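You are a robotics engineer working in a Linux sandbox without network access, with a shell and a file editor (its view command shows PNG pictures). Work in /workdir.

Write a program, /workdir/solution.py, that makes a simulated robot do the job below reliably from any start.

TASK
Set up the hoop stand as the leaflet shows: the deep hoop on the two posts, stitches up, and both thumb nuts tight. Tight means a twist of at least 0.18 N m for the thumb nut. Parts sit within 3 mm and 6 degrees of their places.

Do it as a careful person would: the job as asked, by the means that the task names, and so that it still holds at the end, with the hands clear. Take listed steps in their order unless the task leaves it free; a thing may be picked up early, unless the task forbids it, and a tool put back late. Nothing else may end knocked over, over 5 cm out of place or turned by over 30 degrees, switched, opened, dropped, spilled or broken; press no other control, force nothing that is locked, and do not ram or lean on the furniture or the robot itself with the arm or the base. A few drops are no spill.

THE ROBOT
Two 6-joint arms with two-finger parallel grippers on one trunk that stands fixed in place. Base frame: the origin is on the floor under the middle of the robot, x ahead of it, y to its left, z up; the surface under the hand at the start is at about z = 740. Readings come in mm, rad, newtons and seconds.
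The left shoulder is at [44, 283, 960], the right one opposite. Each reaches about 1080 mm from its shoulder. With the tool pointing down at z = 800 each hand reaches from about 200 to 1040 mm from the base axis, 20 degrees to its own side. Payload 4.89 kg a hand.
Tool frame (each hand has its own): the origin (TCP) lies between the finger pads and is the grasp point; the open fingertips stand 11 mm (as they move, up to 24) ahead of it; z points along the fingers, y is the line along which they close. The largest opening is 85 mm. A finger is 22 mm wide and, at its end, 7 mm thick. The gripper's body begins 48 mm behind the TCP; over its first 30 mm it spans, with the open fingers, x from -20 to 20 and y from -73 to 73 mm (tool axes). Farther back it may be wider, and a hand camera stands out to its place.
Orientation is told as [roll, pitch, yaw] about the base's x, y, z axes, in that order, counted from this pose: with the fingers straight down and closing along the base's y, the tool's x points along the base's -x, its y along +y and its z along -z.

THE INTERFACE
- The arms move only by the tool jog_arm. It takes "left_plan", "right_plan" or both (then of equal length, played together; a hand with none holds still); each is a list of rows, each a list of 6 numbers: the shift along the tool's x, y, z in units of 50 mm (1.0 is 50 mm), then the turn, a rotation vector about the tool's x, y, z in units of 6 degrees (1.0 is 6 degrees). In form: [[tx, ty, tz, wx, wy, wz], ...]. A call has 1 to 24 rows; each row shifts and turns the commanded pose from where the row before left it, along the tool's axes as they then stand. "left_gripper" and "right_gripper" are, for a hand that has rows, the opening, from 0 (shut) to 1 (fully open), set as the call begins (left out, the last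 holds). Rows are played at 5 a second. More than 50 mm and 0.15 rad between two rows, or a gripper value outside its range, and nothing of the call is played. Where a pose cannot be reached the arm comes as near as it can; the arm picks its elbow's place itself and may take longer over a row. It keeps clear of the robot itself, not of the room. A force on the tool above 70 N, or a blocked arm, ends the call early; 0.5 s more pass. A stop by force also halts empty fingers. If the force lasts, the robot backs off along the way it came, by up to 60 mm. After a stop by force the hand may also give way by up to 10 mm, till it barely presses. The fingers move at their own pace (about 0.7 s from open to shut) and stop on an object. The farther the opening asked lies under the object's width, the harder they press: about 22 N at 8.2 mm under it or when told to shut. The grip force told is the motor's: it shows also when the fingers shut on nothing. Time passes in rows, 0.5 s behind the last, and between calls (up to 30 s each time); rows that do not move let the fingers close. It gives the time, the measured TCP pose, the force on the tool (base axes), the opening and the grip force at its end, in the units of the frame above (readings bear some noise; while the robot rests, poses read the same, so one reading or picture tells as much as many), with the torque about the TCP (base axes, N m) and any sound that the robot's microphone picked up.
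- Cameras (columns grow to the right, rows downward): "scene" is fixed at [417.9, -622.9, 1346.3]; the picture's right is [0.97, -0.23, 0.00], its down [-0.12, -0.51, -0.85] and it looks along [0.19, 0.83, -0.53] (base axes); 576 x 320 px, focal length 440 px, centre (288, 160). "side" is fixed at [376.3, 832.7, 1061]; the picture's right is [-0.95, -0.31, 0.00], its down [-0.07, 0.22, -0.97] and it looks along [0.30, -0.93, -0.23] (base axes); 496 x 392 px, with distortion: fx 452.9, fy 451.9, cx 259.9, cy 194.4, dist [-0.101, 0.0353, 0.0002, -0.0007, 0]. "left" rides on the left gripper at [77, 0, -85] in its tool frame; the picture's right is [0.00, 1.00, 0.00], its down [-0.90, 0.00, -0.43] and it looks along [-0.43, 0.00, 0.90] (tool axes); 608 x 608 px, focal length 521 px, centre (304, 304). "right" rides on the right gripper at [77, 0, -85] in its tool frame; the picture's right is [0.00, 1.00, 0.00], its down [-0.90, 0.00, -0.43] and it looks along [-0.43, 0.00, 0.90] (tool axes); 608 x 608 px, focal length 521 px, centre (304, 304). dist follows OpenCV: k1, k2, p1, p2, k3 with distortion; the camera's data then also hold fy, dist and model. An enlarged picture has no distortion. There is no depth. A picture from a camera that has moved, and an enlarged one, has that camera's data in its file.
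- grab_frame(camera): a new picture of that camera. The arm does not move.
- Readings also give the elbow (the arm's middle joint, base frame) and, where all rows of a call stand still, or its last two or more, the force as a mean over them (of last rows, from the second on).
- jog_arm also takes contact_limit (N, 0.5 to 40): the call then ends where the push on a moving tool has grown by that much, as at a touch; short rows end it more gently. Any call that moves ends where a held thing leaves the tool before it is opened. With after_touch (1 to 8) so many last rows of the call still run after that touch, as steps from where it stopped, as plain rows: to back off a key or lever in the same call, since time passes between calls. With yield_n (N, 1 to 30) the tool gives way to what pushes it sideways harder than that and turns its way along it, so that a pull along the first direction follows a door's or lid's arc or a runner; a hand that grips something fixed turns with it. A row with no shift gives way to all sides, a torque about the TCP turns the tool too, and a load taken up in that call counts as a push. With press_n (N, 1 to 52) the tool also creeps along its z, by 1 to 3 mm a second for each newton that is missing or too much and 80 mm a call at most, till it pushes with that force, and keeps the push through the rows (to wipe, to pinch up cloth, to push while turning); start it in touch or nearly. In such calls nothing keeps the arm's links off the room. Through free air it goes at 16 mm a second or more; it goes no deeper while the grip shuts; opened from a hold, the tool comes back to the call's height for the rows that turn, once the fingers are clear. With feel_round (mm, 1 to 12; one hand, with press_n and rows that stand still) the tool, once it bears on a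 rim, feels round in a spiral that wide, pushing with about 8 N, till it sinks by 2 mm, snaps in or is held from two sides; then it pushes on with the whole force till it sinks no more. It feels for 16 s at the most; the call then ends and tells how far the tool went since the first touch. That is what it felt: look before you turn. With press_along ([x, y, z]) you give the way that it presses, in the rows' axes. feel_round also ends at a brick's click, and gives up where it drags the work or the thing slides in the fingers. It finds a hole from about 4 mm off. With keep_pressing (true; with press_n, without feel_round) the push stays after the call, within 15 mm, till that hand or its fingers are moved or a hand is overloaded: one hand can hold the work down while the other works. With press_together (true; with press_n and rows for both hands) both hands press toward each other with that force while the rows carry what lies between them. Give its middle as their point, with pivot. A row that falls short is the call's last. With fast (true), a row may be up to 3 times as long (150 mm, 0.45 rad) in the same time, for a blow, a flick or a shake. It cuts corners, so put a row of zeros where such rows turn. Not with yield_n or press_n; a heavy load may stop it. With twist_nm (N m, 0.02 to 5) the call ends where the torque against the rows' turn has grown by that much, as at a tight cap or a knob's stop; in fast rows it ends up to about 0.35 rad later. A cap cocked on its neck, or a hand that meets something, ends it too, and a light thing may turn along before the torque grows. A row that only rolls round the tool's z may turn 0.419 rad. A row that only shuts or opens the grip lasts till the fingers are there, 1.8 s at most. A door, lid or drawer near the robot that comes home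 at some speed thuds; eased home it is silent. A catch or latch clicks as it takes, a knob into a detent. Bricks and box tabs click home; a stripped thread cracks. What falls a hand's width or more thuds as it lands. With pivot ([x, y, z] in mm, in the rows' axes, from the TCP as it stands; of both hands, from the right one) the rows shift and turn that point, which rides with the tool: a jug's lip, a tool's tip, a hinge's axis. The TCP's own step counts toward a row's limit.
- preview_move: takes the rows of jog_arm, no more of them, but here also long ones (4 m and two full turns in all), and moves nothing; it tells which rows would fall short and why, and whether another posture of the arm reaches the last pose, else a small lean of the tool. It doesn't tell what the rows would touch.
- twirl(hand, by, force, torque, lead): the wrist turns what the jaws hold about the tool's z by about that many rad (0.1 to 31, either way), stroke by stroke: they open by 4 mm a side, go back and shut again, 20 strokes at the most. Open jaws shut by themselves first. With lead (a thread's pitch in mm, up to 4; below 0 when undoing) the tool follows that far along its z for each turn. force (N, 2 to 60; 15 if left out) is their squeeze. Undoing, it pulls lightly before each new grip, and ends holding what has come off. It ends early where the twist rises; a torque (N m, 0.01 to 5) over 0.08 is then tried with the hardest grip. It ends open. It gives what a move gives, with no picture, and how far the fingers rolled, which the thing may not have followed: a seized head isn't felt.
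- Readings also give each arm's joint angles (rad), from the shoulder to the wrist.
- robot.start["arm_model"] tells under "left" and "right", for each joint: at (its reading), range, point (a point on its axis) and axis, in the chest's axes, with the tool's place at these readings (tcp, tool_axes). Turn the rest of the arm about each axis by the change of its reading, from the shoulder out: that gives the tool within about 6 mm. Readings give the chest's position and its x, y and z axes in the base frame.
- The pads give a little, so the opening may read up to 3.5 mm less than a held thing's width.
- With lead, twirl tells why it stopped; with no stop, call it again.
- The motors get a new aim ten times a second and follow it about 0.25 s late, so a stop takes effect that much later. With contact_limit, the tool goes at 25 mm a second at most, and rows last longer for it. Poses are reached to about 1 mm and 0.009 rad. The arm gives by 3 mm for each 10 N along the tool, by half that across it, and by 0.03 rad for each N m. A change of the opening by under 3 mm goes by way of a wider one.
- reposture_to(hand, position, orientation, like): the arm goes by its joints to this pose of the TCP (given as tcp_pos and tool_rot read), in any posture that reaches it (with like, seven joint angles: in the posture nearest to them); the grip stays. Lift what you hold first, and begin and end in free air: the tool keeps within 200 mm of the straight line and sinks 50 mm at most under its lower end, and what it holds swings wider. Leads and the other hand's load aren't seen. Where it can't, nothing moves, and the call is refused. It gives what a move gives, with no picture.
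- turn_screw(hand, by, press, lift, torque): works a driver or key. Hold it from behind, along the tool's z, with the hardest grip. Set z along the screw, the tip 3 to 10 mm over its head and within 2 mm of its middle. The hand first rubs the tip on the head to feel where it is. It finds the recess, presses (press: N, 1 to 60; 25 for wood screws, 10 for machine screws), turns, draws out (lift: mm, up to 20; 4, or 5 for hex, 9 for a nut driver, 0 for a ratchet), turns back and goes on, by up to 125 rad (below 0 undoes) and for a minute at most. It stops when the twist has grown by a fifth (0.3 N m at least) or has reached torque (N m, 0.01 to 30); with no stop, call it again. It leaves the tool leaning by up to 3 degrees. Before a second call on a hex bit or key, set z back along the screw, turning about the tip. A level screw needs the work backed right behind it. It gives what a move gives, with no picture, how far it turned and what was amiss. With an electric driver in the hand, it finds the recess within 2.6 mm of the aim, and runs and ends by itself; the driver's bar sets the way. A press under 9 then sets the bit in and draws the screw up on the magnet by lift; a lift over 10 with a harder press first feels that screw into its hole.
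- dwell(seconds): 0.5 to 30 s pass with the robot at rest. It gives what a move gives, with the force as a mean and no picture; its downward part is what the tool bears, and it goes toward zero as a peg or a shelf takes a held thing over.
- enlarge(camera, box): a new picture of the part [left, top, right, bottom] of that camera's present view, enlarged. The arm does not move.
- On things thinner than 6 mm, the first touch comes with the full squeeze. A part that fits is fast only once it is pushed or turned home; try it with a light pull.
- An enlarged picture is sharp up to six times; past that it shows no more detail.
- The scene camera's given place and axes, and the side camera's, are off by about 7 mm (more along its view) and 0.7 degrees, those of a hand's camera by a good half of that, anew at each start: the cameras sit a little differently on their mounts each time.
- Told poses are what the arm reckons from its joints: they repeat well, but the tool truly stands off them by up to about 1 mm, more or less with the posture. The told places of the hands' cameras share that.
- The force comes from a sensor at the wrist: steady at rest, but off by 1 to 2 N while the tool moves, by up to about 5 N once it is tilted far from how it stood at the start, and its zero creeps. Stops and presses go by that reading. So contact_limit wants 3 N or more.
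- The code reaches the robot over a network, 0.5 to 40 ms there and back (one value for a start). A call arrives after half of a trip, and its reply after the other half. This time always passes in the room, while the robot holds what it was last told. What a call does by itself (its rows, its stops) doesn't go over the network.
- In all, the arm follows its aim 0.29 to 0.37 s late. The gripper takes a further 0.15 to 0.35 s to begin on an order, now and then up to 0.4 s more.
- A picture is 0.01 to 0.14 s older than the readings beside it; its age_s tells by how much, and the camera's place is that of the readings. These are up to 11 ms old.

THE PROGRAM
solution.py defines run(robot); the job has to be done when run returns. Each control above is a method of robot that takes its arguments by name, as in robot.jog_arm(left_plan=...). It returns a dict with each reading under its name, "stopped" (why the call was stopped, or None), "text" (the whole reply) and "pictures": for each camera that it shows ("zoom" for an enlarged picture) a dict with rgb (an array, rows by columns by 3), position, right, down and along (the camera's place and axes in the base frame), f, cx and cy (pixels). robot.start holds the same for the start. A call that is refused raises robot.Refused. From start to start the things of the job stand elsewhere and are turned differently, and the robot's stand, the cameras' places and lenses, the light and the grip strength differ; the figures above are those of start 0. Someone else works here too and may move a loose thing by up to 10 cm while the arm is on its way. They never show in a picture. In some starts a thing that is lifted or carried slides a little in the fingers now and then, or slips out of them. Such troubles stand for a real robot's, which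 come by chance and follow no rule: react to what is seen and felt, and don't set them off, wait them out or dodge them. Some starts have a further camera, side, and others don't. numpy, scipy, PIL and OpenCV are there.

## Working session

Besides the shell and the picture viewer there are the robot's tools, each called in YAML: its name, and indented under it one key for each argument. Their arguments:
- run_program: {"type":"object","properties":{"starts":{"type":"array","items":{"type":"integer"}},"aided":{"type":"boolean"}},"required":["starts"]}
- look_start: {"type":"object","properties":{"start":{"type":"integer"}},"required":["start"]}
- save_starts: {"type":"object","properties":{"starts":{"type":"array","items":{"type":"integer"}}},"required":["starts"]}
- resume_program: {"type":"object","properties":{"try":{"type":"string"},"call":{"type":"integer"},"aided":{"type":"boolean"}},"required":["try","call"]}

Start 0 reads:
clock: 0.0
left_tcp_pos: [510.5, 231.5, 1063.9]
left_tool_rot: [0.0, 0.0, 0.0]
left_contact_force: [0.0, 0.0, 0.0]
left_torque: [0.0, 0.0, 0.0]
left_gripper_width: 85.3
left_gripper_force: 0.1
left_joint angles: [0.119, -0.033, 0.0, 1.806, 1.773, 1.571, 0.119]
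left_elbow: [45.2, 415.0, 1385.1]
right_tcp_pos: [518.9, -212.0, 1084.5]
right_tool_rot: [0.0, 0.0, 0.0]
right_contact_force: [0.0, 0.0, 0.0]
right_torque: [0.0, 0.0, 0.0]
right_gripper_width: 85.3
right_gripper_force: 0.0
right_joint angles: [0.157, -0.003, 0.0, 1.724, 1.721, 1.571, 0.157]
right_elbow: [57.1, -413.0, 1385.1]
chest position: [-0.1, -0.0, 960.0]
chest axes: [[1.0, 0.0, 0.0], [0.0, 1.0, 0.0], [0.0, 0.0, 1.0]]
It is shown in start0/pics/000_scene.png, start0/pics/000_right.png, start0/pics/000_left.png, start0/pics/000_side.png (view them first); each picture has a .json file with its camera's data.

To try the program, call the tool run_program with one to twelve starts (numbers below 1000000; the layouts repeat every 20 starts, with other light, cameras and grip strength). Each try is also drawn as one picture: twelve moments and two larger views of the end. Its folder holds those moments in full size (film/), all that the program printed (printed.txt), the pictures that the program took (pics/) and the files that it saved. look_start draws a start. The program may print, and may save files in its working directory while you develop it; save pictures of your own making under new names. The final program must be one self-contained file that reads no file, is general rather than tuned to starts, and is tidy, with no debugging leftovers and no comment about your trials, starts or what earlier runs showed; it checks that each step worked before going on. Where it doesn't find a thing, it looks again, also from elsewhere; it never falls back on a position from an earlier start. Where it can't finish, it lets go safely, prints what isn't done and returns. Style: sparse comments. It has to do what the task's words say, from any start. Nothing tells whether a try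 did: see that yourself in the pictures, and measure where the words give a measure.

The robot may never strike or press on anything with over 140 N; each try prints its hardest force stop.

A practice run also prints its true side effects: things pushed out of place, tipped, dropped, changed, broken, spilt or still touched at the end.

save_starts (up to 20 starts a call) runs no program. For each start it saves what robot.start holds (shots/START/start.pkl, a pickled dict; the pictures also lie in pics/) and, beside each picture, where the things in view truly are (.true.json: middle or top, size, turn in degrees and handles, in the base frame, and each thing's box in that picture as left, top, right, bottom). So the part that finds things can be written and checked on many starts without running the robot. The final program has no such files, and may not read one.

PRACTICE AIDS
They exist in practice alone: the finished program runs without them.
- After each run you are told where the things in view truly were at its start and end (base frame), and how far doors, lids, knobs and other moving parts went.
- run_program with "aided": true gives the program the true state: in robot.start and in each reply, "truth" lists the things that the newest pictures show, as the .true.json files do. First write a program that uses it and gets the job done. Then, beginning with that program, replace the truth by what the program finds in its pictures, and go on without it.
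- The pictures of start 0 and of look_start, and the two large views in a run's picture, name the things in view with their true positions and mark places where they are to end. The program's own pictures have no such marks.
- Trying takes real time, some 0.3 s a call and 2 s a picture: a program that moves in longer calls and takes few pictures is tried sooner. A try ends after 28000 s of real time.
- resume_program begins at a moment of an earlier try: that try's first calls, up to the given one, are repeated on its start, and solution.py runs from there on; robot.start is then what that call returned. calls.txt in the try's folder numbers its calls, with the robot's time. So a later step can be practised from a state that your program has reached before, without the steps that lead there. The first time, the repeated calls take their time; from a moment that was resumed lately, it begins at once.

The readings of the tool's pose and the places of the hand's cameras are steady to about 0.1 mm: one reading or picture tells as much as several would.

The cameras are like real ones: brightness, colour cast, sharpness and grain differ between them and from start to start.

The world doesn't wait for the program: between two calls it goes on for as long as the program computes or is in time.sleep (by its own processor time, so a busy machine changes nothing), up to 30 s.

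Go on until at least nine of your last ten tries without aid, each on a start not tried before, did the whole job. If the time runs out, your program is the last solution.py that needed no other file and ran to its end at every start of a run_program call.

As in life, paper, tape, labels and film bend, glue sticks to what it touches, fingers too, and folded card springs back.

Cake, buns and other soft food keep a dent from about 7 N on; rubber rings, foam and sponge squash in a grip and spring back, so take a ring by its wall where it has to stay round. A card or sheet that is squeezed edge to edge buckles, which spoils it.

```bash
cd /workdir; ls -laR . | head -60; cat start0/pics/*.json
```

```text
.:
total 16
drwxr-xr-x  4 agent agent 4096 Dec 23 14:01 .
drwxr-xr-x 22 root  root  4096 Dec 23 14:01 ..
drwxr-xr-x  2 agent agent 4096 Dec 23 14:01 pics
drwxr-xr-x  3 agent agent 4096 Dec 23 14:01 start0

./pics:
total 8
drwxr-xr-x 2 agent agent 4096 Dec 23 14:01 .
drwxr-xr-x 4 agent agent 4096 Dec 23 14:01 ..

./start0:
total 12
drwxr-xr-x 3 agent agent 4096 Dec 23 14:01 .
drwxr-xr-x 4 agent agent 4096 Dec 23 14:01 ..
drwxr-xr-x 2 agent agent 4096 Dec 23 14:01 pics

./start0/pics:
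total 1396
drwxr-xr-x 2 agent agent   4096 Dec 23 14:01 .
drwxr-xr-x 3 agent agent   4096 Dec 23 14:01 ..
-rw-r--r-- 1 agent agent    191 Jan  1  1970 000_left.json
-rw-r--r-- 1 agent agent 437530 Jan  1  1970 000_left.png
-rw-r--r-- 1 agent agent    194 Jan  1  1970 000_right.json
-rw-r--r-- 1 agent agent 408553 Jan  1  1970 000_right.png
-rw-r--r-- 1 agent agent    197 Jan  1  1970 000_scene.json
-rw-r--r-- 1 agent agent 269230 Jan  1  1970 000_scene.png
-rw-r--r-- 1 agent agent    275 Jan  1  1970 000_side.json
-rw-r--r-- 1 agent agent 282809 Jan  1  1970 000_side.png
{"position": [434.0, 232.1, 1148.7], "right": [0.0006, 1.0, 0.0005], "down": [0.903, -0.0007, 0.4297], "along": [0.4297, 0.0002, -0.903], "f": 521.3, "cx": 304.0, "cy": 304.0, "age_s": 0.128}{"position": [441.8, -211.3, 1168.8], "right": [0.0009, 1.0, 0.0011], "down": [0.9027, -0.0012, 0.4301], "along": [0.4301, 0.0006, -0.9027], "f": 521.3, "cx": 304.0, "cy": 304.0, "age_s": 0.128}{"position": [417.9, -622.9, 1346.3], "right": [0.9738, -0.2276, 0.0], "down": [-0.1203, -0.5147, -0.8489], "along": [0.1932, 0.8266, -0.5285], "f": 439.6, "cx": 288.0, "cy": 160.0, "age_s": 0.128}{"position": [376.3, 832.7, 1061.0], "right": [-0.9507, -0.3101, 0.0], "down": [-0.0712, 0.2181, -0.9733], "along": [0.3019, -0.9253, -0.2295], "f": 452.9, "cx": 259.9, "cy": 194.4, "fy": 451.9, "dist": [-0.101, 0.0353, 0.0002, -0.0007, 0], "model": "radial", "age_s": 0.138}
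```

View /workdir/start0/pics/000_scene.png

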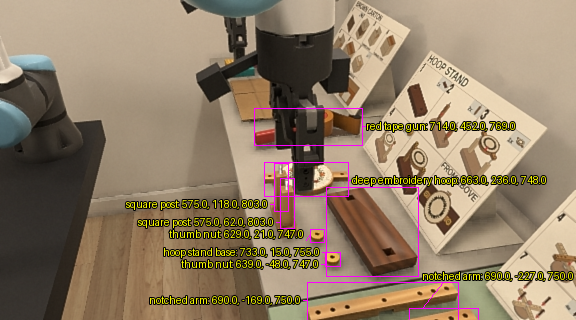

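View /workdir/start0/pics/000_right.png

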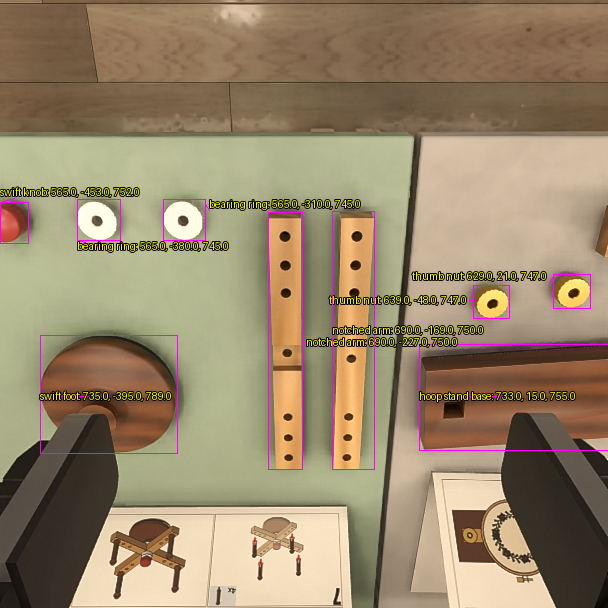

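View /workdir/start0/pics/000_left.png

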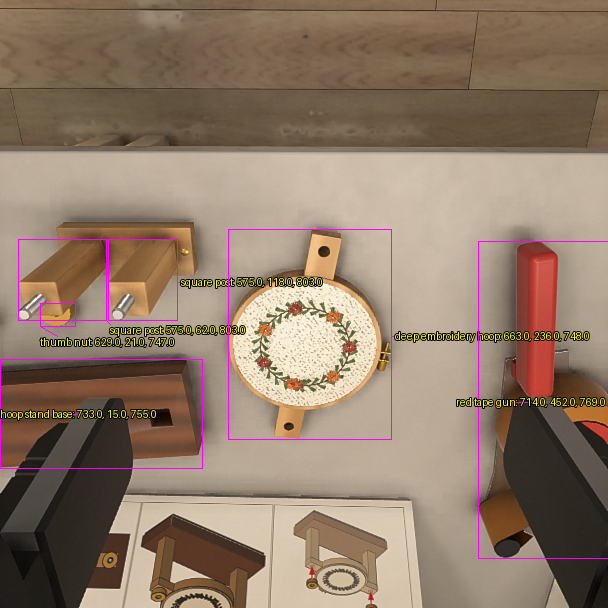

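View /workdir/start0/pics/000_side.png

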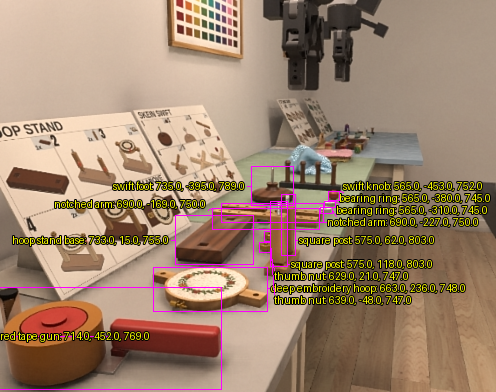

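save_starts:
  starts: [0,1,2,3,4,5,6,7,8,9,10,11,12,13,14,15,16,17,18,19]

```text
shots/0: start.pkl, pics/000_scene.true.json, pics/000_right.true.json, pics/000_left.true.json, pics/000_side.true.json
shots/1: start.pkl, pics/000_scene.true.json, pics/000_right.true.json, pics/000_left.true.json, pics/000_side.true.json
shots/2: start.pkl, pics/000_scene.true.json, pics/000_right.true.json, pics/000_left.true.json, pics/000_side.true.json
shots/3: start.pkl, pics/000_scene.true.json, pics/000_right.true.json, pics/000_left.true.json, pics/000_side.true.json
shots/4: start.pkl, pics/000_scene.true.json, pics/000_right.true.json, pics/000_left.true.json, pics/000_side.true.json
shots/5: start.pkl, pics/000_scene.true.json, pics/000_right.true.json, pics/000_left.true.json, pics/000_side.true.json
shots/6: start.pkl, pics/000_scene.true.json, pics/000_right.true.json, pics/000_left.true.json, pics/000_side.true.json
shots/7: start.pkl, pics/000_scene.true.json, pics/000_right.true.json, pics/000_left.true.json, pics/000_side.true.json
shots/8: start.pkl, pics/000_scene.true.json, pics/000_right.true.json, pics/000_left.true.json, pics/000_side.true.json
shots/9: start.pkl, pics/000_scene.true.json, pics/000_right.true.json, pics/000_left.true.json, pics/000_side.true.json
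shots/10: start.pkl, pics/000_scene.true.json, pics/000_right.true.json, pics/000_left.true.json, pics/000_side.true.json
shots/11: start.pkl, pics/000_scene.true.json, pics/000_right.true.json, pics/000_left.true.json, pics/000_side.true.json
shots/12: start.pkl, pics/000_scene.true.json, pics/000_right.true.json, pics/000_left.true.json, pics/000_side.true.json
shots/13: start.pkl, pics/000_scene.true.json, pics/000_right.true.json, pics/000_left.true.json, pics/000_side.true.json
shots/14: start.pkl, pics/000_scene.true.json, pics/000_right.true.json, pics/000_left.true.json, pics/000_side.true.json
shots/15: start.pkl, pics/000_scene.true.json, pics/000_right.true.json, pics/000_left.true.json, pics/000_side.true.json
shots/16: start.pkl, pics/000_scene.true.json, pics/000_right.true.json, pics/000_left.true.json, pics/000_side.true.json
shots/17: start.pkl, pics/000_scene.true.json, pics/000_right.true.json, pics/000_left.true.json, pics/000_side.true.json
shots/18: start.pkl, pics/000_scene.true.json, pics/000_right.true.json, pics/000_left.true.json, pics/000_side.true.json
shots/19: start.pkl, pics/000_scene.true.json, pics/000_right.true.json, pics/000_left.true.json, pics/000_side.true.json
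```

```bash
cd /workdir; ls shots/0/pics; cat shots/0/pics/000_scene.true.json; echo; cat shots/0/pics/000_left.true.json; echo; python3 -c "
import pickle
d=pickle.load(open('shots/0/start.pkl','rb'))
for k,v in d.items():
    if k=='pictures':
        for c,p in v.items(): print(c,{a:(b if a!='rgb' else b.shape) for a,b in p.items()})
    else: print(k,repr(v))
"; nproc; free -g; python3 -V; pip list 2>/dev/null
```

```text
000_left.json
000_left.png
000_left.true.json
000_right.json
000_right.png
000_right.true.json
000_scene.json
000_scene.png
000_scene.true.json
000_side.json
000_side.png
000_side.true.json
{"time_s": 0.0, "things": [{"name": "hoop stand base", "centre": [733.0, 15.0, 755.0], "size": [230.0, 90.0, 30.0], "yaw": -86.0, "tilt": 0, "foot_top_z": [740.0, 770.0], "box": [326, 187, 418, 276]}, {"name": "square post", "centre": [575.0, 118.0, 803.0], "size": [24.0, 24.0, 127.0], "yaw": -90.0, "tilt": 0, "foot_top_z": [740.0, 867.0], "box": [274, 163, 288, 211]}, {"name": "square post", "centre": [575.0, 62.0, 803.0], "size": [24.0, 24.0, 127.0], "yaw": -90.0, "tilt": 0, "foot_top_z": [740.0, 867.0], "box": [280, 178, 294, 228]}, {"name": "deep embroidery hoop", "centre": [663.0, 236.0, 748.0], "size": [202.0, 143.0, 17.0], "yaw": -10.0, "tilt": 0, "foot_top_z": [740.0, 757.0], "box": [264, 162, 348, 196]}, {"name": "thumb nut", "centre": [629.0, 21.0, 747.0], "size": [28.0, 27.0, 14.0], "yaw": 81.0, "tilt": 0, "foot_top_z": [740.0, 754.0], "box": [310, 229, 324, 242]}, {"name": "thumb nut", "centre": [639.0, -48.0, 747.0], "size": [28.0, 27.0, 14.0], "yaw": 84.0, "tilt": 0, "foot_top_z": [740.0, 754.0], "box": [325, 252, 340, 266]}, {"name": "bearing ring", "centre": [565.0, -310.0, 745.0], "size": [32.0, 30.0, 10.0], "yaw": -90.0, "tilt": 0, "foot_top_z":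 [740.0, 750.0]}, {"name": "notched arm", "centre": [690.0, -227.0, 750.0], "size": [260.0, 26.0, 20.0], "yaw": 180.0, "tilt": 0, "foot_top_z": [740.0, 760.0], "box": [409, 308, 478, 320]}, {"name": "notched arm", "centre": [690.0, -169.0, 750.0], "size": [260.0, 26.0, 20.0], "yaw": -180.0, "tilt": 180, "foot_top_z": [740.0, 760.0], "box": [307, 282, 458, 320]}, {"name": "bearing ring", "centre": [565.0, -380.0, 745.0], "size": [32.0, 30.0, 10.0], "yaw": -90.0, "tilt": 0, "foot_top_z": [740.0, 750.0]}, {"name": "swift knob", "centre": [565.0, -453.0, 752.0], "size": [30.0, 30.0, 25.0], "yaw": -90.0, "tilt": 0, "foot_top_z": [740.0, 765.0]}, {"name": "swift foot", "centre": [735.0, -395.0, 789.0], "size": [124.0, 124.0, 99.0], "yaw": -90.0, "tilt": 0, "foot_top_z": [740.0, 839.0]}, {"name": "red tape gun", "centre": [714.0, 452.0, 769.0], "size": [307.0, 125.0, 58.0], "yaw": 10.0, "tilt": 0, "foot_top_z": [740.0, 798.0], "handles": [[625.0, 419.0, 769.0]], "box": [254, 108, 362, 145]}]}
{"time_s": 0.0, "things": [{"name": "hoop stand base", "centre": [733.0, 15.0, 755.0], "size": [230.0, 90.0, 30.0], "yaw": -86.0, "tilt": 0, "foot_top_z": [740.0, 770.0], "box": [0, 359, 202, 468]}, {"name": "square post", "centre": [575.0, 118.0, 803.0], "size": [24.0, 24.0, 127.0], "yaw": -90.0, "tilt": 0, "foot_top_z": [740.0, 867.0], "box": [108, 239, 177, 320]}, {"name": "square post", "centre": [575.0, 62.0, 803.0], "size": [24.0, 24.0, 127.0], "yaw": -90.0, "tilt": 0, "foot_top_z": [740.0, 867.0], "box": [18, 239, 106, 320]}, {"name": "deep embroidery hoop", "centre": [663.0, 236.0, 748.0], "size": [202.0, 143.0, 17.0], "yaw": -10.0, "tilt": 0, "foot_top_z": [740.0, 757.0], "box": [228, 229, 391, 439]}, {"name": "thumb nut", "centre": [629.0, 21.0, 747.0], "size": [28.0, 27.0, 14.0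], "yaw": 81.0, "tilt": 0, "foot_top_z": [740.0, 754.0], "box": [40, 303, 75, 326]}, {"name": "thumb nut", "centre": [639.0, -48.0, 747.0], "size": [28.0, 27.0, 14.0], "yaw": 84.0, "tilt": 0, "foot_top_z": [740.0, 754.0]}, {"name": "bearing ring", "centre": [565.0, -310.0, 745.0], "size": [32.0, 30.0, 10.0], "yaw": -90.0, "tilt": 0, "foot_top_z": [740.0, 750.0]}, {"name": "notched arm", "centre": [690.0, -227.0, 750.0], "size": [260.0, 26.0, 20.0], "yaw": 180.0, "tilt": 0, "foot_top_z": [740.0, 760.0]}, {"name": "notched arm", "centre": [690.0, -169.0, 750.0], "size": [260.0, 26.0, 20.0], "yaw": -180.0, "tilt": 180, "foot_top_z": [740.0, 760.0]}, {"name": "bearing ring", "centre": [565.0, -380.0, 745.0], "size": [32.0, 30.0, 10.0], "yaw": -90.0, "tilt": 0, "foot_top_z": [740.0, 750.0]}, {"name": "swift knob", "centre": [565.0, -453.0, 752.0], "size": [30.0, 30.0, 25.0], "yaw": -90.0, "tilt": 0, "foot_top_z": [740.0, 765.0]}, {"name": "swift foot", "centre": [735.0, -395.0, 789.0], "size": [124.0, 124.0, 99.0], "yaw": -90.0, "tilt": 0, "foot_top_z": [740.0, 839.0]}, {"name": "red tape gun", "centre": [714.0, 452.0, 769.0], "size": [307.0, 125.0, 58.0], "yaw": 10.0, "tilt": 0, "foot_top_z": [740.0, 798.0], "handles": [[625.0, 419.0, 769.0]], "box": [478, 241, 608, 558]}]}
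stopped None
text 'clock: 0.0\nleft_tcp_pos: [510.5, 231.5, 1063.9]\nleft_tool_rot: [0.0, 0.0, 0.0]\nleft_contact_force: [0.0, 0.0, 0.0]\nleft_torque: [0.0, 0.0, 0.0]\nleft_gripper_width: 85.3\nleft_gripper_force: 0.1\nleft_joint angles: [0.119, -0.033, 0.0, 1.806, 1.773, 1.571, 0.119]\nleft_elbow: [45.2, 415.0, 1385.1]\nright_tcp_pos: [518.9, -212.0, 1084.5]\nright_tool_rot: [0.0, 0.0, 0.0]\nright_contact_force: [0.0, 0.0, 0.0]\nright_torque: [0.0, 0.0, 0.0]\nright_gripper_width: 85.3\nright_gripper_force: 0.0\nright_joint angles: [0.157, -0.003, 0.0, 1.724, 1.721, 1.571, 0.157]\nright_elbow: [57.1, -413.0, 1385.1]\nchest position: [-0.1, -0.0, 960.0]\nchest axes: [[1.0, 0.0, 0.0], [0.0, 1.0, 0.0], [0.0, 0.0, 1.0]]'
clock 0.0
left_tcp_pos [510.5, 231.5, 1063.9]
left_tool_rot [0.0, 0.0, 0.0]
left_contact_force [0.0, 0.0, 0.0]
left_torque [0.0, 0.0, 0.0]
left_gripper_width 85.3
left_gripper_force 0.1
left_joint angles [0.119, -0.033, 0.0, 1.806, 1.773, 1.571, 0.119]
left_elbow [45.2, 415.0, 1385.1]
right_tcp_pos [518.9, -212.0, 1084.5]
right_tool_rot [0.0, 0.0, 0.0]
right_contact_force [0.0, 0.0, 0.0]
right_torque [0.0, 0.0, 0.0]
right_gripper_width 85.3
right_gripper_force 0.0
right_joint angles [0.157, -0.003, 0.0, 1.724, 1.721, 1.571, 0.157]
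right_elbow [57.1, -413.0, 1385.1]
chest position [-0.1, -0.0, 960.0]
chest axes [[1.0, 0.0, 0.0], [0.0, 1.0, 0.0], [0.0, 0.0, 1.0]]
scene {'position': array([ 417.9, -622.9, 1346.3]), 'right': array([ 0.9738, -0.2276,  0.    ]), 'down': array([-0.1203, -0.5147, -0.8489]), 'along': array([ 0.1932,  0.8266, -0.5285]), 'f': 439.6, 'cx': 288.0, 'cy': 160.0, 'age_s': 0.128, 'rgb': (320, 576, 3)}
right {'position': array([ 441.8, -211.3, 1168.8]), 'right': array([9.0e-04, 1.0e+00, 1.1e-03]), 'down': array([ 0.9027, -0.0012,  0.4301]), 'along': array([ 4.301e-01,  6.000e-04, -9.027e-01]), 'f': 521.3, 'cx': 304.0, 'cy': 304.0, 'age_s': 0.128, 'rgb': (608, 608, 3)}
left {'position': array([ 434. ,  232.1, 1148.7]), 'right': array([6.e-04, 1.e+00, 5.e-04]), 'down': array([ 9.030e-01, -7.000e-04,  4.297e-01]), 'along': array([ 4.297e-01,  2.000e-04, -9.030e-01]), 'f': 521.3, 'cx': 304.0, 'cy': 304.0, 'age_s': 0.128, 'rgb': (608, 608, 3)}
side {'position': array([ 376.3,  832.7, 1061. ]), 'right': array([-0.9507, -0.3101,  0.    ]), 'down': array([-0.0712,  0.2181, -0.9733]), 'along': array([ 0.3019, -0.9253, -0.2295]), 'f': 452.9, 'cx': 259.9, 'cy': 194.4, 'fy': 451.9, 'dist': array([-0.101 ,  0.0353,  0.0002, -0.0007,  0.    ]), 'model': 'radial', 'age_s': 0.138, 'rgb': (392, 496, 3)}
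arm_model {'left': {'at': [0.11816, -0.03368, 0.0, 1.80694, 1.77273, 1.57097, 0.11798], 'range': [[-2.96706, 2.96706], [-1.65806, 1.95477], [0.0, 0.0], [0.03491, 2.86234], [-1.15192, 4.76475], [-2.96706, 2.96706], [-3.05433, 3.05433]], 'point': [[60.0, 420.0, 0.0], [43.7, 283.0, 0.0], [43.7, 283.0, 0.0], [44.9, 414.7, 424.8], [426.3, 369.5, 346.0], [411.3, 243.3, 346.0], [510.5, 231.6, 245.9]], 'axis': [[0.0, 0.0, -1.0], [0.1179, 0.993, 0.0], [0.0, 0.0, 0.0], [0.1179, 0.993, 0.0], [-0.1179, -0.993, 0.0], [0.993, -0.1179, -0.0005], [0.0005, -0.0002, 1.0]], 'slides': [False, False, False, False, False, False, False], 'tcp': [510.5, 231.6, 103.9], 'tool_axes': [[-1.0, 0.0002, 0.0005], [0.0002, 1.0, 0.0002], [-0.0005, 0.0002, -1.0]]}, 'right': {'at': [0.15673, -0.00436, 0.0, 1.72456, 1.72037, 1.57062, 0.15708], 'range': [[-2.96706, 2.96706], [-1.65806, 1.95477], [0.0, 0.0], [0.03491, 2.86234], [-1.15192, 4.76475], [-2.96706, 2.96706], [-3.05433, 3.05433]], 'point': [[60.0, -420.0, 0.0], [38.5, -283.7, 0.0], [38.5, -283.7, 0.0], [57.1, -413.4, 425.0], [440.0, -352.9, 366.6], [420.1, -227.4, 366.6], [518.9, -211.8, 266.6]], 'axis': [[0.0, 0.0, 1.0], [-0.1561, 0.9877, 0.0], [0.0, 0.0, 0.0], [-0.1561, 0.9877, 0.0], [0.1561, -0.9877, 0.0], [-0.9877, -0.1561, -0.0001], [0.0001, 0.0002, -1.0]], 'slides': [False, False, False, False, False, False, False], 'tcp': [519.0, -211.8, 124.6], 'tool_axes': [[-1.0, 0.0004, -0.0001], [0.0004, 1.0, 0.0002], [0.0001, 0.0002, -1.0]]}}
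2
               total        used        free      shared  buff/cache   available
Mem:               3           0           3           0           0           3
Swap:              0           0           0
Python 3.13.15
```

```bash
cd /workdir; mkdir -p dev; cat > dev/lay.py <<'E'
import json,pickle,numpy as np,cv2
names=('hoop stand base','square post','deep embroidery hoop','thumb nut')
for s in range(20):
    d=pickle.load(open(f'shots/{s}/start.pkl','rb'))
    print('== start',s,d['left_tcp_pos'],d['right_tcp_pos'],d['left_tool_rot'],d['chest position'],list(d['pictures']))
    t=json.load(open(f'shots/{s}/pics/000_scene.true.json'))['things']
    for x in t:
        if x['name'] in names or 'hoop' in x['name'] or 'post' in x['name'] or 'nut' in x['name']: print('   ',x['name'],x['centre'],x['size'],x['yaw'],x['tilt'],x['foot_top_z'])
    print('    others:',[(x['name'],x['centre'][:2]) for x in t if x['name'] not in names])
E
python3 dev/lay.py
python3 - <<'E'
import cv2,numpy as np
print(cv2.__version__)
for k in range(4):
    rows=[]
    for s in range(5*k,5*k+5):
        a=cv2.imread(f'/workdir/shots/{s}/pics/000_right.png');b=cv2.imread(f'/workdir/shots/{s}/pics/000_left.png');c=cv2.imread(f'/workdir/shots/{s}/pics/000_scene.png')
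        r=np.hstack([cv2.resize(a,(380,380),interpolation=cv2.INTER_AREA),cv2.resize(b,(380,380),interpolation=cv2.INTER_AREA),cv2.resize(c,(684,380))])
        print(s,a.shape,b.shape,c.shape)
        cv2.putText(r,str(s),(5,25),0,0.9,(0,255,255),2)
        rows.append(r)
    cv2.imwrite(f'/workdir/dev/m{k}.png',np.vstack(rows))
E
```

```text
== start 0 [510.5, 231.5, 1063.9] [518.9, -212.0, 1084.5] [0.0, 0.0, 0.0] [-0.1, -0.0, 960.0] ['scene', 'right', 'left', 'side']
    hoop stand base [733.0, 15.0, 755.0] [230.0, 90.0, 30.0] -86.0 0 [740.0, 770.0]
    square post [575.0, 118.0, 803.0] [24.0, 24.0, 127.0] -90.0 0 [740.0, 867.0]
    square post [575.0, 62.0, 803.0] [24.0, 24.0, 127.0] -90.0 0 [740.0, 867.0]
    deep embroidery hoop [663.0, 236.0, 748.0] [202.0, 143.0, 17.0] -10.0 0 [740.0, 757.0]
    thumb nut [629.0, 21.0, 747.0] [28.0, 27.0, 14.0] 81.0 0 [740.0, 754.0]
    thumb nut [639.0, -48.0, 747.0] [28.0, 27.0, 14.0] 84.0 0 [740.0, 754.0]
    others: [('bearing ring', [565.0, -310.0]), ('notched arm', [690.0, -227.0]), ('notched arm', [690.0, -169.0]), ('bearing ring', [565.0, -380.0]), ('swift knob', [565.0, -453.0]), ('swift foot', [735.0, -395.0]), ('red tape gun', [714.0, 452.0])]
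== start 1 [626.9, 293.5, 1007.1] [660.4, -195.4, 1017.1] [0.0, 0.0, 0.0] [-0.1, -0.0, 959.8] ['scene', 'right', 'left', 'side']
    hoop stand base [551.0, -8.0, 755.0] [230.0, 90.0, 30.0] 68.0 0 [740.0, 770.0]
    square post [425.0, 118.0, 803.0] [24.0, 24.0, 127.0] -90.0 0 [740.0, 867.0]
    square post [425.0, 62.0, 803.0] [24.0, 24.0, 127.0] -90.0 0 [740.0, 867.0]
    deep embroidery hoop [572.0, 263.0, 748.0] [202.0, 143.0, 17.0] 4.0 0 [740.0, 757.0]
    thumb nut [367.0, 87.0, 747.0] [28.0, 27.0, 14.0] 108.0 0 [740.0, 754.0]
    thumb nut [422.0, 190.0, 747.0] [28.0, 27.0, 14.0] 24.0 0 [740.0, 754.0]
    hoop stand leaflet [813.0, 118.0, 873.0] [420.0, 193.0, 265.0] -93.0 0 [740.0, 1005.0]
    others: [('red tape gun', [564.0, 452.0]), ('notched arm', [540.0, -169.0]), ('notched arm', [540.0, -227.0]), ('hoop stand leaflet', [813.0, 118.0]), ('skein swift leaflet', [834.0, -375.0]), ('swift foot', [585.0, -395.0]), ('brown carton right wall', [520.0, 630.0]), ('brown carton back top flap', [604.0, 660.0])]
== start 2 [643.0, 371.7, 1084.1] [546.3, -126.9, 1016.4] [0.0, -0.002, -0.002] [0.0, 0.0, 960.0] ['scene', 'right', 'left', 'side']
    hoop stand base [700.0, 54.0, 755.0] [230.0, 90.0, 30.0] 80.0 0 [740.0, 770.0]
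    square post [475.0, 168.0, 803.0] [24.0, 24.0, 127.0] -90.0 0 [740.0, 867.0]
    square post [475.0, 112.0, 803.0] [24.0, 24.0, 127.0] -90.0 0 [740.0, 867.0]
    deep embroidery hoop [571.0, 317.0, 748.0] [202.0, 143.0, 17.0] 0.0 0 [740.0, 757.0]
    thumb nut [547.0, 125.0, 747.0] [28.0, 27.0, 14.0] -138.0 0 [740.0, 754.0]
    thumb nut [604.0, 127.0, 747.0] [28.0, 27.0, 14.0] 27.0 0 [740.0, 754.0]
    hoop stand leaflet [884.0, 170.0, 873.0] [420.0, 193.0, 265.0] -90.0 0 [740.0, 1005.0]
    others: [('notched arm', [590.0, -119.0]), ('notched arm', [590.0, -177.0]), ('bearing ring', [465.0, -260.0]), ('red tape gun', [614.0, 502.0]), ('bearing ring', [465.0, -330.0]), ('swift foot', [635.0, -345.0]), ('swift knob', [465.0, -403.0]), ('hoop stand leaflet', [884.0, 170.0]), ('skein swift leaflet', [884.0, -325.0])]
== start 3 [528.8, 185.1, 1007.3] [632.3, -375.1, 989.6] [0.0, 0.0, 0.0] [-0.1, -0.0, 960.1] ['scene', 'right', 'left', 'side']
    hoop stand base [622.0, -40.0, 755.0] [230.0, 90.0, 30.0] 44.0 0 [740.0, 770.0]
    square post [475.0, 18.0, 803.0] [24.0, 24.0, 127.0] -90.0 0 [740.0, 867.0]
    square post [475.0, -38.0, 803.0] [24.0, 24.0, 127.0] -90.0 0 [740.0, 867.0]
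    deep embroidery hoop [632.0, 167.0, 748.0] [202.0, 143.0, 17.0] -3.0 0 [740.0, 757.0]
    thumb nut [461.0, -151.0, 747.0] [28.0, 27.0, 14.0] 8.0 0 [740.0, 754.0]
    thumb nut [440.0, 133.0, 747.0] [28.0, 27.0, 14.0] 75.0 0 [740.0, 754.0]
    others: [('notched arm', [590.0, -327.0]), ('swift foot', [635.0, -495.0]), ('notched arm', [590.0, -269.0]), ('bearing ring', [465.0, -410.0]), ('skein swift leaflet', [884.0, -475.0]), ('bearing ring', [465.0, -480.0]), ('red tape gun', [614.0, 352.0]), ('swift knob', [465.0, -553.0]), ('swift peg', [635.0, -675.0]), ('swift peg', [585.0, -675.0])]
== start 4 [633.6, 308.6, 991.6] [663.2, -276.5, 1059.2] [0.0, 0.0, 0.0] [-0.0, -0.2, 960.0] ['scene', 'right', 'left', 'side']
    hoop stand base [601.0, -12.0, 755.0] [230.0, 90.0, 30.0] 49.0 0 [740.0, 770.0]
    square post [425.0, 118.0, 803.0] [24.0, 24.0, 127.0] -90.0 0 [740.0, 867.0]
    square post [425.0, 62.0, 803.0] [24.0, 24.0, 127.0] -90.0 0 [740.0, 867.0]
    deep embroidery hoop [582.0, 206.0, 748.0] [202.0, 143.0, 17.0] 3.0 0 [740.0, 757.0]
    thumb nut [436.0, -120.0, 747.0] [28.0, 27.0, 14.0] 18.0 0 [740.0, 754.0]
    thumb nut [393.0, -16.0, 747.0] [28.0, 27.0, 14.0] -129.0 0 [740.0, 754.0]
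    hoop stand leaflet [834.0, 120.0, 873.0] [420.0, 193.0, 265.0] -90.0 0 [740.0, 1005.0]
    others: [('red tape gun', [564.0, 452.0]), ('skein swift leaflet', [834.0, -375.0]), ('hoop stand leaflet', [834.0, 120.0]), ('swift foot', [585.0, -395.0]), ('notched arm', [540.0, -227.0]), ('notched arm', [540.0, -169.0]), ('brown carton right wall', [520.0, 630.0]), ('brown carton back top flap', [604.0, 660.0]), ('brown carton back wall', [520.0, 660.0]), ('brown carton right bottom flap', [440.0, 630.0])]
== start 5 [596.2, 255.0, 1073.4] [601.5, -321.0, 1022.2] [0.0, 0.0, 0.003] [0.1, 0.1, 960.0] ['scene', 'right', 'left', 'side']
    hoop stand base [788.0, -66.0, 755.0] [230.0, 90.0, 30.0] -92.0 0 [740.0, 770.0]
    square post [575.0, 68.0, 803.0] [24.0, 24.0, 127.0] -90.0 0 [740.0, 867.0]
    square post [575.0, 12.0, 803.0] [24.0, 24.0, 127.0] -90.0 0 [740.0, 867.0]
    deep embroidery hoop [631.0, 202.0, 748.0] [202.0, 143.0, 17.0] 6.0 0 [740.0, 757.0]
    thumb nut [589.0, -94.0, 747.0] [28.0, 27.0, 14.0] 61.0 0 [740.0, 754.0]
    thumb nut [650.0, 26.0, 747.0] [28.0, 27.0, 14.0] -20.0 0 [740.0, 754.0]
    others: [('bearing ring', [565.0, -360.0]), ('notched arm', [690.0, -277.0]), ('bearing ring', [565.0, -430.0]), ('notched arm', [690.0, -219.0]), ('swift foot', [735.0, -445.0]), ('swift knob', [565.0, -503.0]), ('red tape gun', [714.0, 402.0]), ('skein swift leaflet', [984.0, -425.0])]
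== start 6 [524.3, 197.8, 1064.9] [523.5, -199.9, 1085.8] [0.0, 0.0, 0.0] [-0.0, 0.0, 960.1] ['scene', 'right', 'left', 'side']
    hoop stand base [804.0, -18.0, 755.0] [230.0, 90.0, 30.0] 82.0 0 [740.0, 770.0]
    square post [575.0, 118.0, 803.0] [24.0, 24.0, 127.0] -90.0 0 [740.0, 867.0]
    square post [575.0, 62.0, 803.0] [24.0, 24.0, 127.0] -90.0 0 [740.0, 867.0]
    deep embroidery hoop [745.0, 241.0, 748.0] [202.0, 143.0, 17.0] -90.0 0 [740.0, 757.0]
    thumb nut [649.0, 17.0, 747.0] [28.0, 27.0, 14.0] -137.0 0 [740.0, 754.0]
    thumb nut [615.0, 248.0, 747.0] [28.0, 27.0, 14.0] -154.0 0 [740.0, 754.0]
    others: [('bearing ring', [565.0, -310.0]), ('notched arm', [690.0, -169.0]), ('notched arm', [690.0, -227.0]), ('bearing ring', [565.0, -380.0]), ('swift knob', [565.0, -453.0]), ('swift foot', [735.0, -395.0]), ('red tape gun', [714.0, 452.0])]
== start 7 [688.7, 170.7, 993.2] [709.2, -351.0, 1022.8] [0.0, 0.0, 0.0] [0.0, -0.0, 960.1] ['scene', 'right', 'left', 'side']
    hoop stand base [692.0, -129.0, 755.0] [230.0, 90.0, 30.0] -31.0 0 [740.0, 770.0]
    square post [525.0, 18.0, 803.0] [24.0, 24.0, 127.0] -90.0 0 [740.0, 867.0]
    square post [525.0, -38.0, 803.0] [24.0, 24.0, 127.0] -90.0 0 [740.0, 867.0]
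    deep embroidery hoop [642.0, 147.0, 748.0] [202.0, 143.0, 17.0] -19.0 0 [740.0, 757.0]
    thumb nut [588.0, 13.0, 747.0] [28.0, 27.0, 14.0] -16.0 0 [740.0, 754.0]
    thumb nut [526.0, -101.0, 747.0] [28.0, 27.0, 14.0] -92.0 0 [740.0, 754.0]
    hoop stand leaflet [934.0, 20.0, 873.0] [420.0, 193.0, 265.0] -90.0 0 [740.0, 1005.0]
    others: [('notched arm', [640.0, -327.0]), ('notched arm', [640.0, -269.0]), ('red tape gun', [664.0, 352.0]), ('swift foot', [685.0, -495.0]), ('skein swift leaflet', [934.0, -475.0]), ('hoop stand leaflet', [934.0, 20.0]), ('bearing ring', [515.0, -410.0]), ('bearing ring', [515.0, -480.0]), ('swift knob', [515.0, -553.0]), ('swift peg', [685.0, -675.0])]
== start 8 [535.0, 167.7, 1055.4] [585.4, -384.5, 1039.2] [0.0, 0.0, 0.0] [-0.1, -0.0, 959.9] ['scene', 'right', 'left', 'side']
    hoop stand base [640.0, -57.0, 755.0] [230.0, 90.0, 30.0] -98.0 0 [740.0, 770.0]
    square post [525.0, 18.0, 803.0] [24.0, 24.0, 127.0] -90.0 0 [740.0, 867.0]
    square post [525.0, -38.0, 803.0] [24.0, 24.0, 127.0] -90.0 0 [740.0, 867.0]
    deep embroidery hoop [626.0, 163.0, 748.0] [202.0, 143.0, 17.0] 5.0 0 [740.0, 757.0]
    thumb nut [499.0, -172.0, 747.0] [28.0, 27.0, 14.0] -156.0 0 [740.0, 754.0]
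    thumb nut [464.0, -3.0, 747.0] [28.0, 27.0, 14.0] -179.0 0 [740.0, 754.0]
    others: [('notched arm', [640.0, -327.0]), ('bearing ring', [515.0, -410.0]), ('notched arm', [640.0, -269.0]), ('bearing ring', [515.0, -480.0]), ('swift foot', [685.0, -495.0]), ('swift knob', [515.0, -553.0]), ('red tape gun', [664.0, 352.0]), ('swift peg', [585.0, -675.0]), ('swift peg', [535.0, -675.0]), ('swift peg', [635.0, -675.0])]
== start 9 [548.5, 302.4, 1066.7] [521.8, -203.6, 1078.7] [0.0, 0.0, 0.0] [-0.2, 0.2, 959.9] ['scene', 'right', 'left', 'side']
    hoop stand base [525.0, -53.0, 755.0] [230.0, 90.0, 30.0] 17.0 0 [740.0, 770.0]
    square post [425.0, 118.0, 803.0] [24.0, 24.0, 127.0] -90.0 0 [740.0, 867.0]
    square post [425.0, 62.0, 803.0] [24.0, 24.0, 127.0] -90.0 0 [740.0, 867.0]
    deep embroidery hoop [563.0, 221.0, 748.0] [202.0, 143.0, 17.0] -7.0 0 [740.0, 757.0]
    thumb nut [551.0, 76.0, 747.0] [28.0, 27.0, 14.0] 67.0 0 [740.0, 754.0]
    thumb nut [683.0, 6.0, 747.0] [28.0, 27.0, 14.0] 40.0 0 [740.0, 754.0]
    hoop stand leaflet [819.0, 111.0, 873.0] [420.0, 193.0, 265.0] -90.0 0 [740.0, 1005.0]
    others: [('notched arm', [540.0, -227.0]), ('notched arm', [540.0, -169.0]), ('red tape gun', [564.0, 452.0]), ('bearing ring', [415.0, -310.0]), ('swift foot', [585.0, -395.0]), ('bearing ring', [415.0, -380.0]), ('hoop stand leaflet', [819.0, 111.0]), ('swift knob', [415.0, -453.0]), ('skein swift leaflet', [834.0, -375.0])]
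== start 10 [659.9, 230.3, 998.4] [547.6, -343.6, 1008.5] [0.0, 0.002, 0.0] [0.2, -0.0, 960.0] ['scene', 'right', 'left', 'side']
    hoop stand base [707.0, -86.0, 755.0] [230.0, 90.0, 30.0] 84.0 0 [740.0, 770.0]
    square post [525.0, 18.0, 803.0] [24.0, 24.0, 127.0] -90.0 0 [740.0, 867.0]
    square post [525.0, -38.0, 803.0] [24.0, 24.0, 127.0] -90.0 0 [740.0, 867.0]
    deep embroidery hoop [656.0, 151.0, 748.0] [202.0, 143.0, 17.0] 6.0 0 [740.0, 757.0]
    thumb nut [533.0, -111.0, 747.0] [28.0, 27.0, 14.0] 11.0 0 [740.0, 754.0]
    thumb nut [504.0, 95.0, 747.0] [28.0, 27.0, 14.0] 68.0 0 [740.0, 754.0]
    hoop stand leaflet [913.0, 27.0, 873.0] [420.0, 193.0, 265.0] -89.0 0 [740.0, 1005.0]
    others: [('red tape gun', [664.0, 352.0]), ('bearing ring', [515.0, -410.0]), ('notched arm', [640.0, -327.0]), ('notched arm', [640.0, -269.0]), ('bearing ring', [515.0, -480.0]), ('swift foot', [685.0, -495.0]), ('swift knob', [515.0, -553.0]), ('hoop stand leaflet', [913.0, 27.0]), ('swift peg', [535.0, -675.0]), ('swift peg', [585.0, -675.0])]
== start 11 [575.1, 351.4, 1082.6] [548.6, -115.3, 1057.1] [0.0, 0.0, 0.0] [-0.0, 0.2, 960.2] ['scene', 'right', 'left', 'side']
    hoop stand base [664.0, 16.0, 755.0] [230.0, 90.0, 30.0] 131.0 0 [740.0, 770.0]
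    square post [475.0, 118.0, 803.0] [24.0, 24.0, 127.0] -90.0 0 [740.0, 867.0]
    square post [475.0, 62.0, 803.0] [24.0, 24.0, 127.0] -90.0 0 [740.0, 867.0]
    deep embroidery hoop [634.0, 257.0, 748.0] [202.0, 143.0, 17.0] 9.0 0 [740.0, 757.0]
    thumb nut [517.0, 131.0, 747.0] [28.0, 27.0, 14.0] 18.0 0 [740.0, 754.0]
    thumb nut [448.0, -120.0, 747.0] [28.0, 27.0, 14.0] 62.0 0 [740.0, 754.0]
    others: [('notched arm', [590.0, -169.0]), ('notched arm', [590.0, -227.0]), ('red tape gun', [614.0, 452.0]), ('bearing ring', [465.0, -310.0]), ('bearing ring', [465.0, -380.0]), ('swift foot', [635.0, -395.0]), ('brown carton right wall', [570.0, 630.0]), ('brown carton right top flap', [650.0, 630.0]), ('brown carton right bottom flap', [490.0, 630.0])]
== start 12 [560.6, 220.5, 1022.6] [540.1, -149.9, 1070.0] [0.0, 0.002, 0.0] [-0.3, -0.0, 959.9] ['scene', 'right', 'left', 'side']
    hoop stand base [658.0, 51.0, 755.0] [230.0, 90.0, 30.0] -85.0 0 [740.0, 770.0]
    square post [575.0, 118.0, 803.0] [24.0, 24.0, 127.0] -90.0 0 [740.0, 867.0]
    square post [575.0, 62.0, 803.0] [24.0, 24.0, 127.0] -90.0 0 [740.0, 867.0]
    deep embroidery hoop [708.0, 260.0, 748.0] [202.0, 143.0, 17.0] -1.0 0 [740.0, 757.0]
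    thumb nut [813.0, -44.0, 747.0] [28.0, 27.0, 14.0] -14.0 0 [740.0, 754.0]
    thumb nut [557.0, -16.0, 747.0] [28.0, 27.0, 14.0] -27.0 0 [740.0, 754.0]
    others: [('notched arm', [690.0, -169.0]), ('notched arm', [690.0, -227.0]), ('bearing ring', [565.0, -310.0]), ('red tape gun', [714.0, 452.0]), ('bearing ring', [565.0, -380.0]), ('swift knob', [565.0, -453.0]), ('swift foot', [735.0, -395.0])]
== start 13 [600.5, 158.6, 1046.7] [637.3, -316.6, 1058.5] [0.0, 0.0, 0.002] [0.0, 0.0, 959.9] ['scene', 'right', 'left', 'side']
    hoop stand base [643.0, -58.0, 755.0] [230.0, 90.0, 30.0] -89.0 0 [740.0, 770.0]
    square post [475.0, 18.0, 803.0] [24.0, 24.0, 127.0] -90.0 0 [740.0, 867.0]
    square post [475.0, -38.0, 803.0] [24.0, 24.0, 127.0] -90.0 0 [740.0, 867.0]
    deep embroidery hoop [621.0, 175.0, 748.0] [202.0, 143.0, 17.0] 1.0 0 [740.0, 757.0]
    thumb nut [553.0, -91.0, 747.0] [28.0, 27.0, 14.0] 28.0 0 [740.0, 754.0]
    thumb nut [467.0, -111.0, 747.0] [28.0, 27.0, 14.0] -69.0 0 [740.0, 754.0]
    hoop stand leaflet [872.0, 24.0, 873.0] [420.0, 193.0, 265.0] -90.0 0 [740.0, 1005.0]
    others: [('notched arm', [590.0, -327.0]), ('notched arm', [590.0, -269.0]), ('red tape gun', [614.0, 352.0]), ('swift foot', [635.0, -495.0]), ('bearing ring', [465.0, -410.0]), ('skein swift leaflet', [884.0, -475.0]), ('hoop stand leaflet', [872.0, 24.0]), ('bearing ring', [465.0, -480.0]), ('swift knob', [465.0, -553.0]), ('swift peg', [635.0, -675.0])]
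== start 14 [531.7, 177.8, 1078.7] [530.8, -180.4, 1089.1] [0.0, 0.0, 0.0] [-0.1, -0.0, 960.1] ['scene', 'right', 'left', 'side']
    hoop stand base [783.0, 49.0, 755.0] [230.0, 90.0, 30.0] 12.0 0 [740.0, 770.0]
    square post [625.0, 68.0, 803.0] [24.0, 24.0, 127.0] -90.0 0 [740.0, 867.0]
    square post [625.0, 12.0, 803.0] [24.0, 24.0, 127.0] -90.0 0 [740.0, 867.0]
    deep embroidery hoop [760.0, 217.0, 748.0] [202.0, 143.0, 17.0] 1.0 0 [740.0, 757.0]
    thumb nut [759.0, -102.0, 747.0] [28.0, 27.0, 14.0] 29.0 0 [740.0, 754.0]
    thumb nut [621.0, 258.0, 747.0] [28.0, 27.0, 14.0] 51.0 0 [740.0, 754.0]
    others: [('bearing ring', [615.0, -360.0]), ('notched arm', [740.0, -219.0]), ('notched arm', [740.0, -277.0]), ('bearing ring', [615.0, -430.0])]
== start 15 [505.2, 243.6, 1094.5] [603.2, -231.4, 1001.7] [0.0, 0.0, 0.0] [0.1, 0.1, 960.0] ['scene', 'right', 'left', 'side']
    hoop stand base [694.0, 3.0, 755.0] [230.0, 90.0, 30.0] -106.0 0 [740.0, 770.0]
    square post [475.0, 68.0, 803.0] [24.0, 24.0, 127.0] -90.0 0 [740.0, 867.0]
    square post [475.0, 12.0, 803.0] [24.0, 24.0, 127.0] -90.0 0 [740.0, 867.0]
    deep embroidery hoop [600.0, 210.0, 748.0] [202.0, 143.0, 17.0] 0.0 0 [740.0, 757.0]
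    thumb nut [546.0, -37.0, 747.0] [28.0, 27.0, 14.0] 19.0 0 [740.0, 754.0]
    thumb nut [523.0, -109.0, 747.0] [28.0, 27.0, 14.0] -74.0 0 [740.0, 754.0]
    hoop stand leaflet [884.0, 70.0, 873.0] [420.0, 193.0, 265.0] -90.0 0 [740.0, 1005.0]
    others: [('notched arm', [590.0, -219.0]), ('notched arm', [590.0, -277.0]), ('bearing ring', [465.0, -360.0]), ('swift foot', [635.0, -445.0]), ('skein swift leaflet', [884.0, -425.0]), ('red tape gun', [614.0, 402.0]), ('hoop stand leaflet', [884.0, 70.0])]
== start 16 [579.7, 123.8, 988.0] [597.9, -345.4, 1008.6] [0.0, 0.0, 0.0] [-0.0, -0.2, 960.0] ['scene', 'right', 'left', 'side']
    hoop stand base [724.0, -74.0, 755.0] [230.0, 90.0, 30.0] -78.0 0 [740.0, 770.0]
    square post [525.0, 18.0, 803.0] [24.0, 24.0, 127.0] -90.0 0 [740.0, 867.0]
    square post [525.0, -38.0, 803.0] [24.0, 24.0, 127.0] -90.0 0 [740.0, 867.0]
    deep embroidery hoop [604.0, 173.0, 748.0] [202.0, 143.0, 17.0] 0.0 0 [740.0, 757.0]
    thumb nut [598.0, -79.0, 747.0] [28.0, 27.0, 14.0] 53.0 0 [740.0, 754.0]
    thumb nut [620.0, 1.0, 747.0] [28.0, 27.0, 14.0] 0.0 0 [740.0, 754.0]
    hoop stand leaflet [915.0, 19.0, 873.0] [420.0, 193.0, 265.0] -88.0 0 [740.0, 1005.0]
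    others: [('notched arm', [640.0, -327.0]), ('notched arm', [640.0, -269.0]), ('bearing ring', [515.0, -410.0]), ('swift foot', [685.0, -495.0]), ('bearing ring', [515.0, -480.0]), ('swift knob', [515.0, -553.0]), ('red tape gun', [664.0, 352.0]), ('hoop stand leaflet', [915.0, 19.0]), ('swift peg', [585.0, -675.0]), ('swift peg', [635.0, -675.0])]
== start 17 [642.9, 287.5, 1018.3] [514.0, -223.5, 1071.4] [0.0, 0.0, 0.0] [0.1, 0.1, 960.1] ['scene', 'right', 'left', 'side']
    hoop stand base [787.0, -60.0, 755.0] [230.0, 90.0, 30.0] -102.0 0 [740.0, 770.0]
    square post [575.0, 18.0, 803.0] [24.0, 24.0, 127.0] -90.0 0 [740.0, 867.0]
    square post [575.0, -38.0, 803.0] [24.0, 24.0, 127.0] -90.0 0 [740.0, 867.0]
    deep embroidery hoop [583.0, 151.0, 748.0] [202.0, 143.0, 17.0] -3.0 0 [740.0, 757.0]
    thumb nut [664.0, -21.0, 747.0] [28.0, 27.0, 14.0] 110.0 0 [740.0, 754.0]
    thumb nut [660.0, -158.0, 747.0] [28.0, 27.0, 14.0] -130.0 0 [740.0, 754.0]
    others: [('red tape gun', [714.0, 352.0]), ('brown carton right wall', [670.0, 530.0]), ('notched arm', [690.0, -269.0]), ('brown carton right bottom flap', [590.0, 530.0]), ('bearing ring', [565.0, -410.0]), ('notched arm', [690.0, -327.0]), ('brown carton right top flap', [750.0, 530.0]), ('brown carton back wall', [670.0, 560.0]), ('brown carton back bottom flap', [586.0, 560.0]), ('brown carton back top flap', [754.0, 560.0])]
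== start 18 [682.5, 416.5, 1016.0] [651.0, -168.9, 1004.6] [0.0, 0.0, 0.0] [0.0, -0.1, 960.0] ['scene', 'right', 'left', 'side']
    hoop stand base [645.0, -17.0, 755.0] [230.0, 90.0, 30.0] 175.0 0 [740.0, 770.0]
    square post [475.0, 118.0, 803.0] [24.0, 24.0, 127.0] -90.0 0 [740.0, 867.0]
    square post [475.0, 62.0, 803.0] [24.0, 24.0, 127.0] -90.0 0 [740.0, 867.0]
    deep embroidery hoop [614.0, 272.0, 748.0] [202.0, 143.0, 17.0] 0.0 0 [740.0, 757.0]
    thumb nut [654.0, 127.0, 747.0] [28.0, 27.0, 14.0] -139.0 0 [740.0, 754.0]
    thumb nut [446.0, 268.0, 747.0] [28.0, 27.0, 14.0] 121.0 0 [740.0, 754.0]
    others: [('red tape gun', [614.0, 452.0]), ('notched arm', [590.0, -169.0]), ('notched arm', [590.0, -227.0]), ('swift foot', [635.0, -395.0]), ('brown carton right top flap', [650.0, 630.0]), ('bearing ring', [465.0, -310.0]), ('skein swift leaflet', [884.0, -375.0]), ('brown carton back top flap', [654.0, 660.0]), ('brown carton right wall', [570.0, 630.0]), ('brown carton back wall', [570.0, 660.0])]
== start 19 [550.8, 104.7, 1048.8] [670.4, -415.2, 1061.0] [0.0, 0.0, 0.0] [-0.1, 0.2, 959.9] ['scene', 'right', 'left', 'side']
    hoop stand base [690.0, -64.0, 755.0] [230.0, 90.0, 30.0] -106.0 0 [740.0, 770.0]
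    square post [575.0, 18.0, 803.0] [24.0, 24.0, 127.0] -90.0 0 [740.0, 867.0]
    square post [575.0, -38.0, 803.0] [24.0, 24.0, 127.0] -90.0 0 [740.0, 867.0]
    deep embroidery hoop [719.0, 168.0, 748.0] [202.0, 143.0, 17.0] 2.0 0 [740.0, 757.0]
    thumb nut [538.0, -173.0, 747.0] [28.0, 27.0, 14.0] 171.0 0 [740.0, 754.0]
    thumb nut [816.0, -75.0, 747.0] [28.0, 27.0, 14.0] -72.0 0 [740.0, 754.0]
    others: [('swift foot', [735.0, -495.0]), ('notched arm', [690.0, -327.0]), ('bearing ring', [565.0, -410.0]), ('bearing ring', [565.0, -480.0]), ('notched arm', [690.0, -269.0]), ('swift knob', [565.0, -553.0]), ('swift peg', [685.0, -675.0]), ('swift peg', [635.0, -675.0]), ('swift peg', [735.0, -675.0]), ('swift peg', [585.0, -675.0])]
4.12.0
0 (608, 608, 3) (608, 608, 3) (320, 576, 3)
1 (608, 608, 3) (608, 608, 3) (320, 576, 3)
2 (608, 608, 3) (608, 608, 3) (320, 576, 3)
3 (608, 608, 3) (608, 608, 3) (320, 576, 3)
4 (608, 608, 3) (608, 608, 3) (320, 576, 3)
5 (608, 608, 3) (608, 608, 3) (320, 576, 3)
6 (608, 608, 3) (608, 608, 3) (320, 576, 3)
7 (608, 608, 3) (608, 608, 3) (320, 576, 3)
8 (608, 608, 3) (608, 608, 3) (320, 576, 3)
9 (608, 608, 3) (608, 608, 3) (320, 576, 3)
10 (608, 608, 3) (608, 608, 3) (320, 576, 3)
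11 (608, 608, 3) (608, 608, 3) (320, 576, 3)
12 (608, 608, 3) (608, 608, 3) (320, 576, 3)
13 (608, 608, 3) (608, 608, 3) (320, 576, 3)
14 (608, 608, 3) (608, 608, 3) (320, 576, 3)
15 (608, 608, 3) (608, 608, 3) (320, 576, 3)
16 (608, 608, 3) (608, 608, 3) (320, 576, 3)
17 (608, 608, 3) (608, 608, 3) (320, 576, 3)
18 (608, 608, 3) (608, 608, 3) (320, 576, 3)
19 (608, 608, 3) (608, 608, 3) (320, 576, 3)
```

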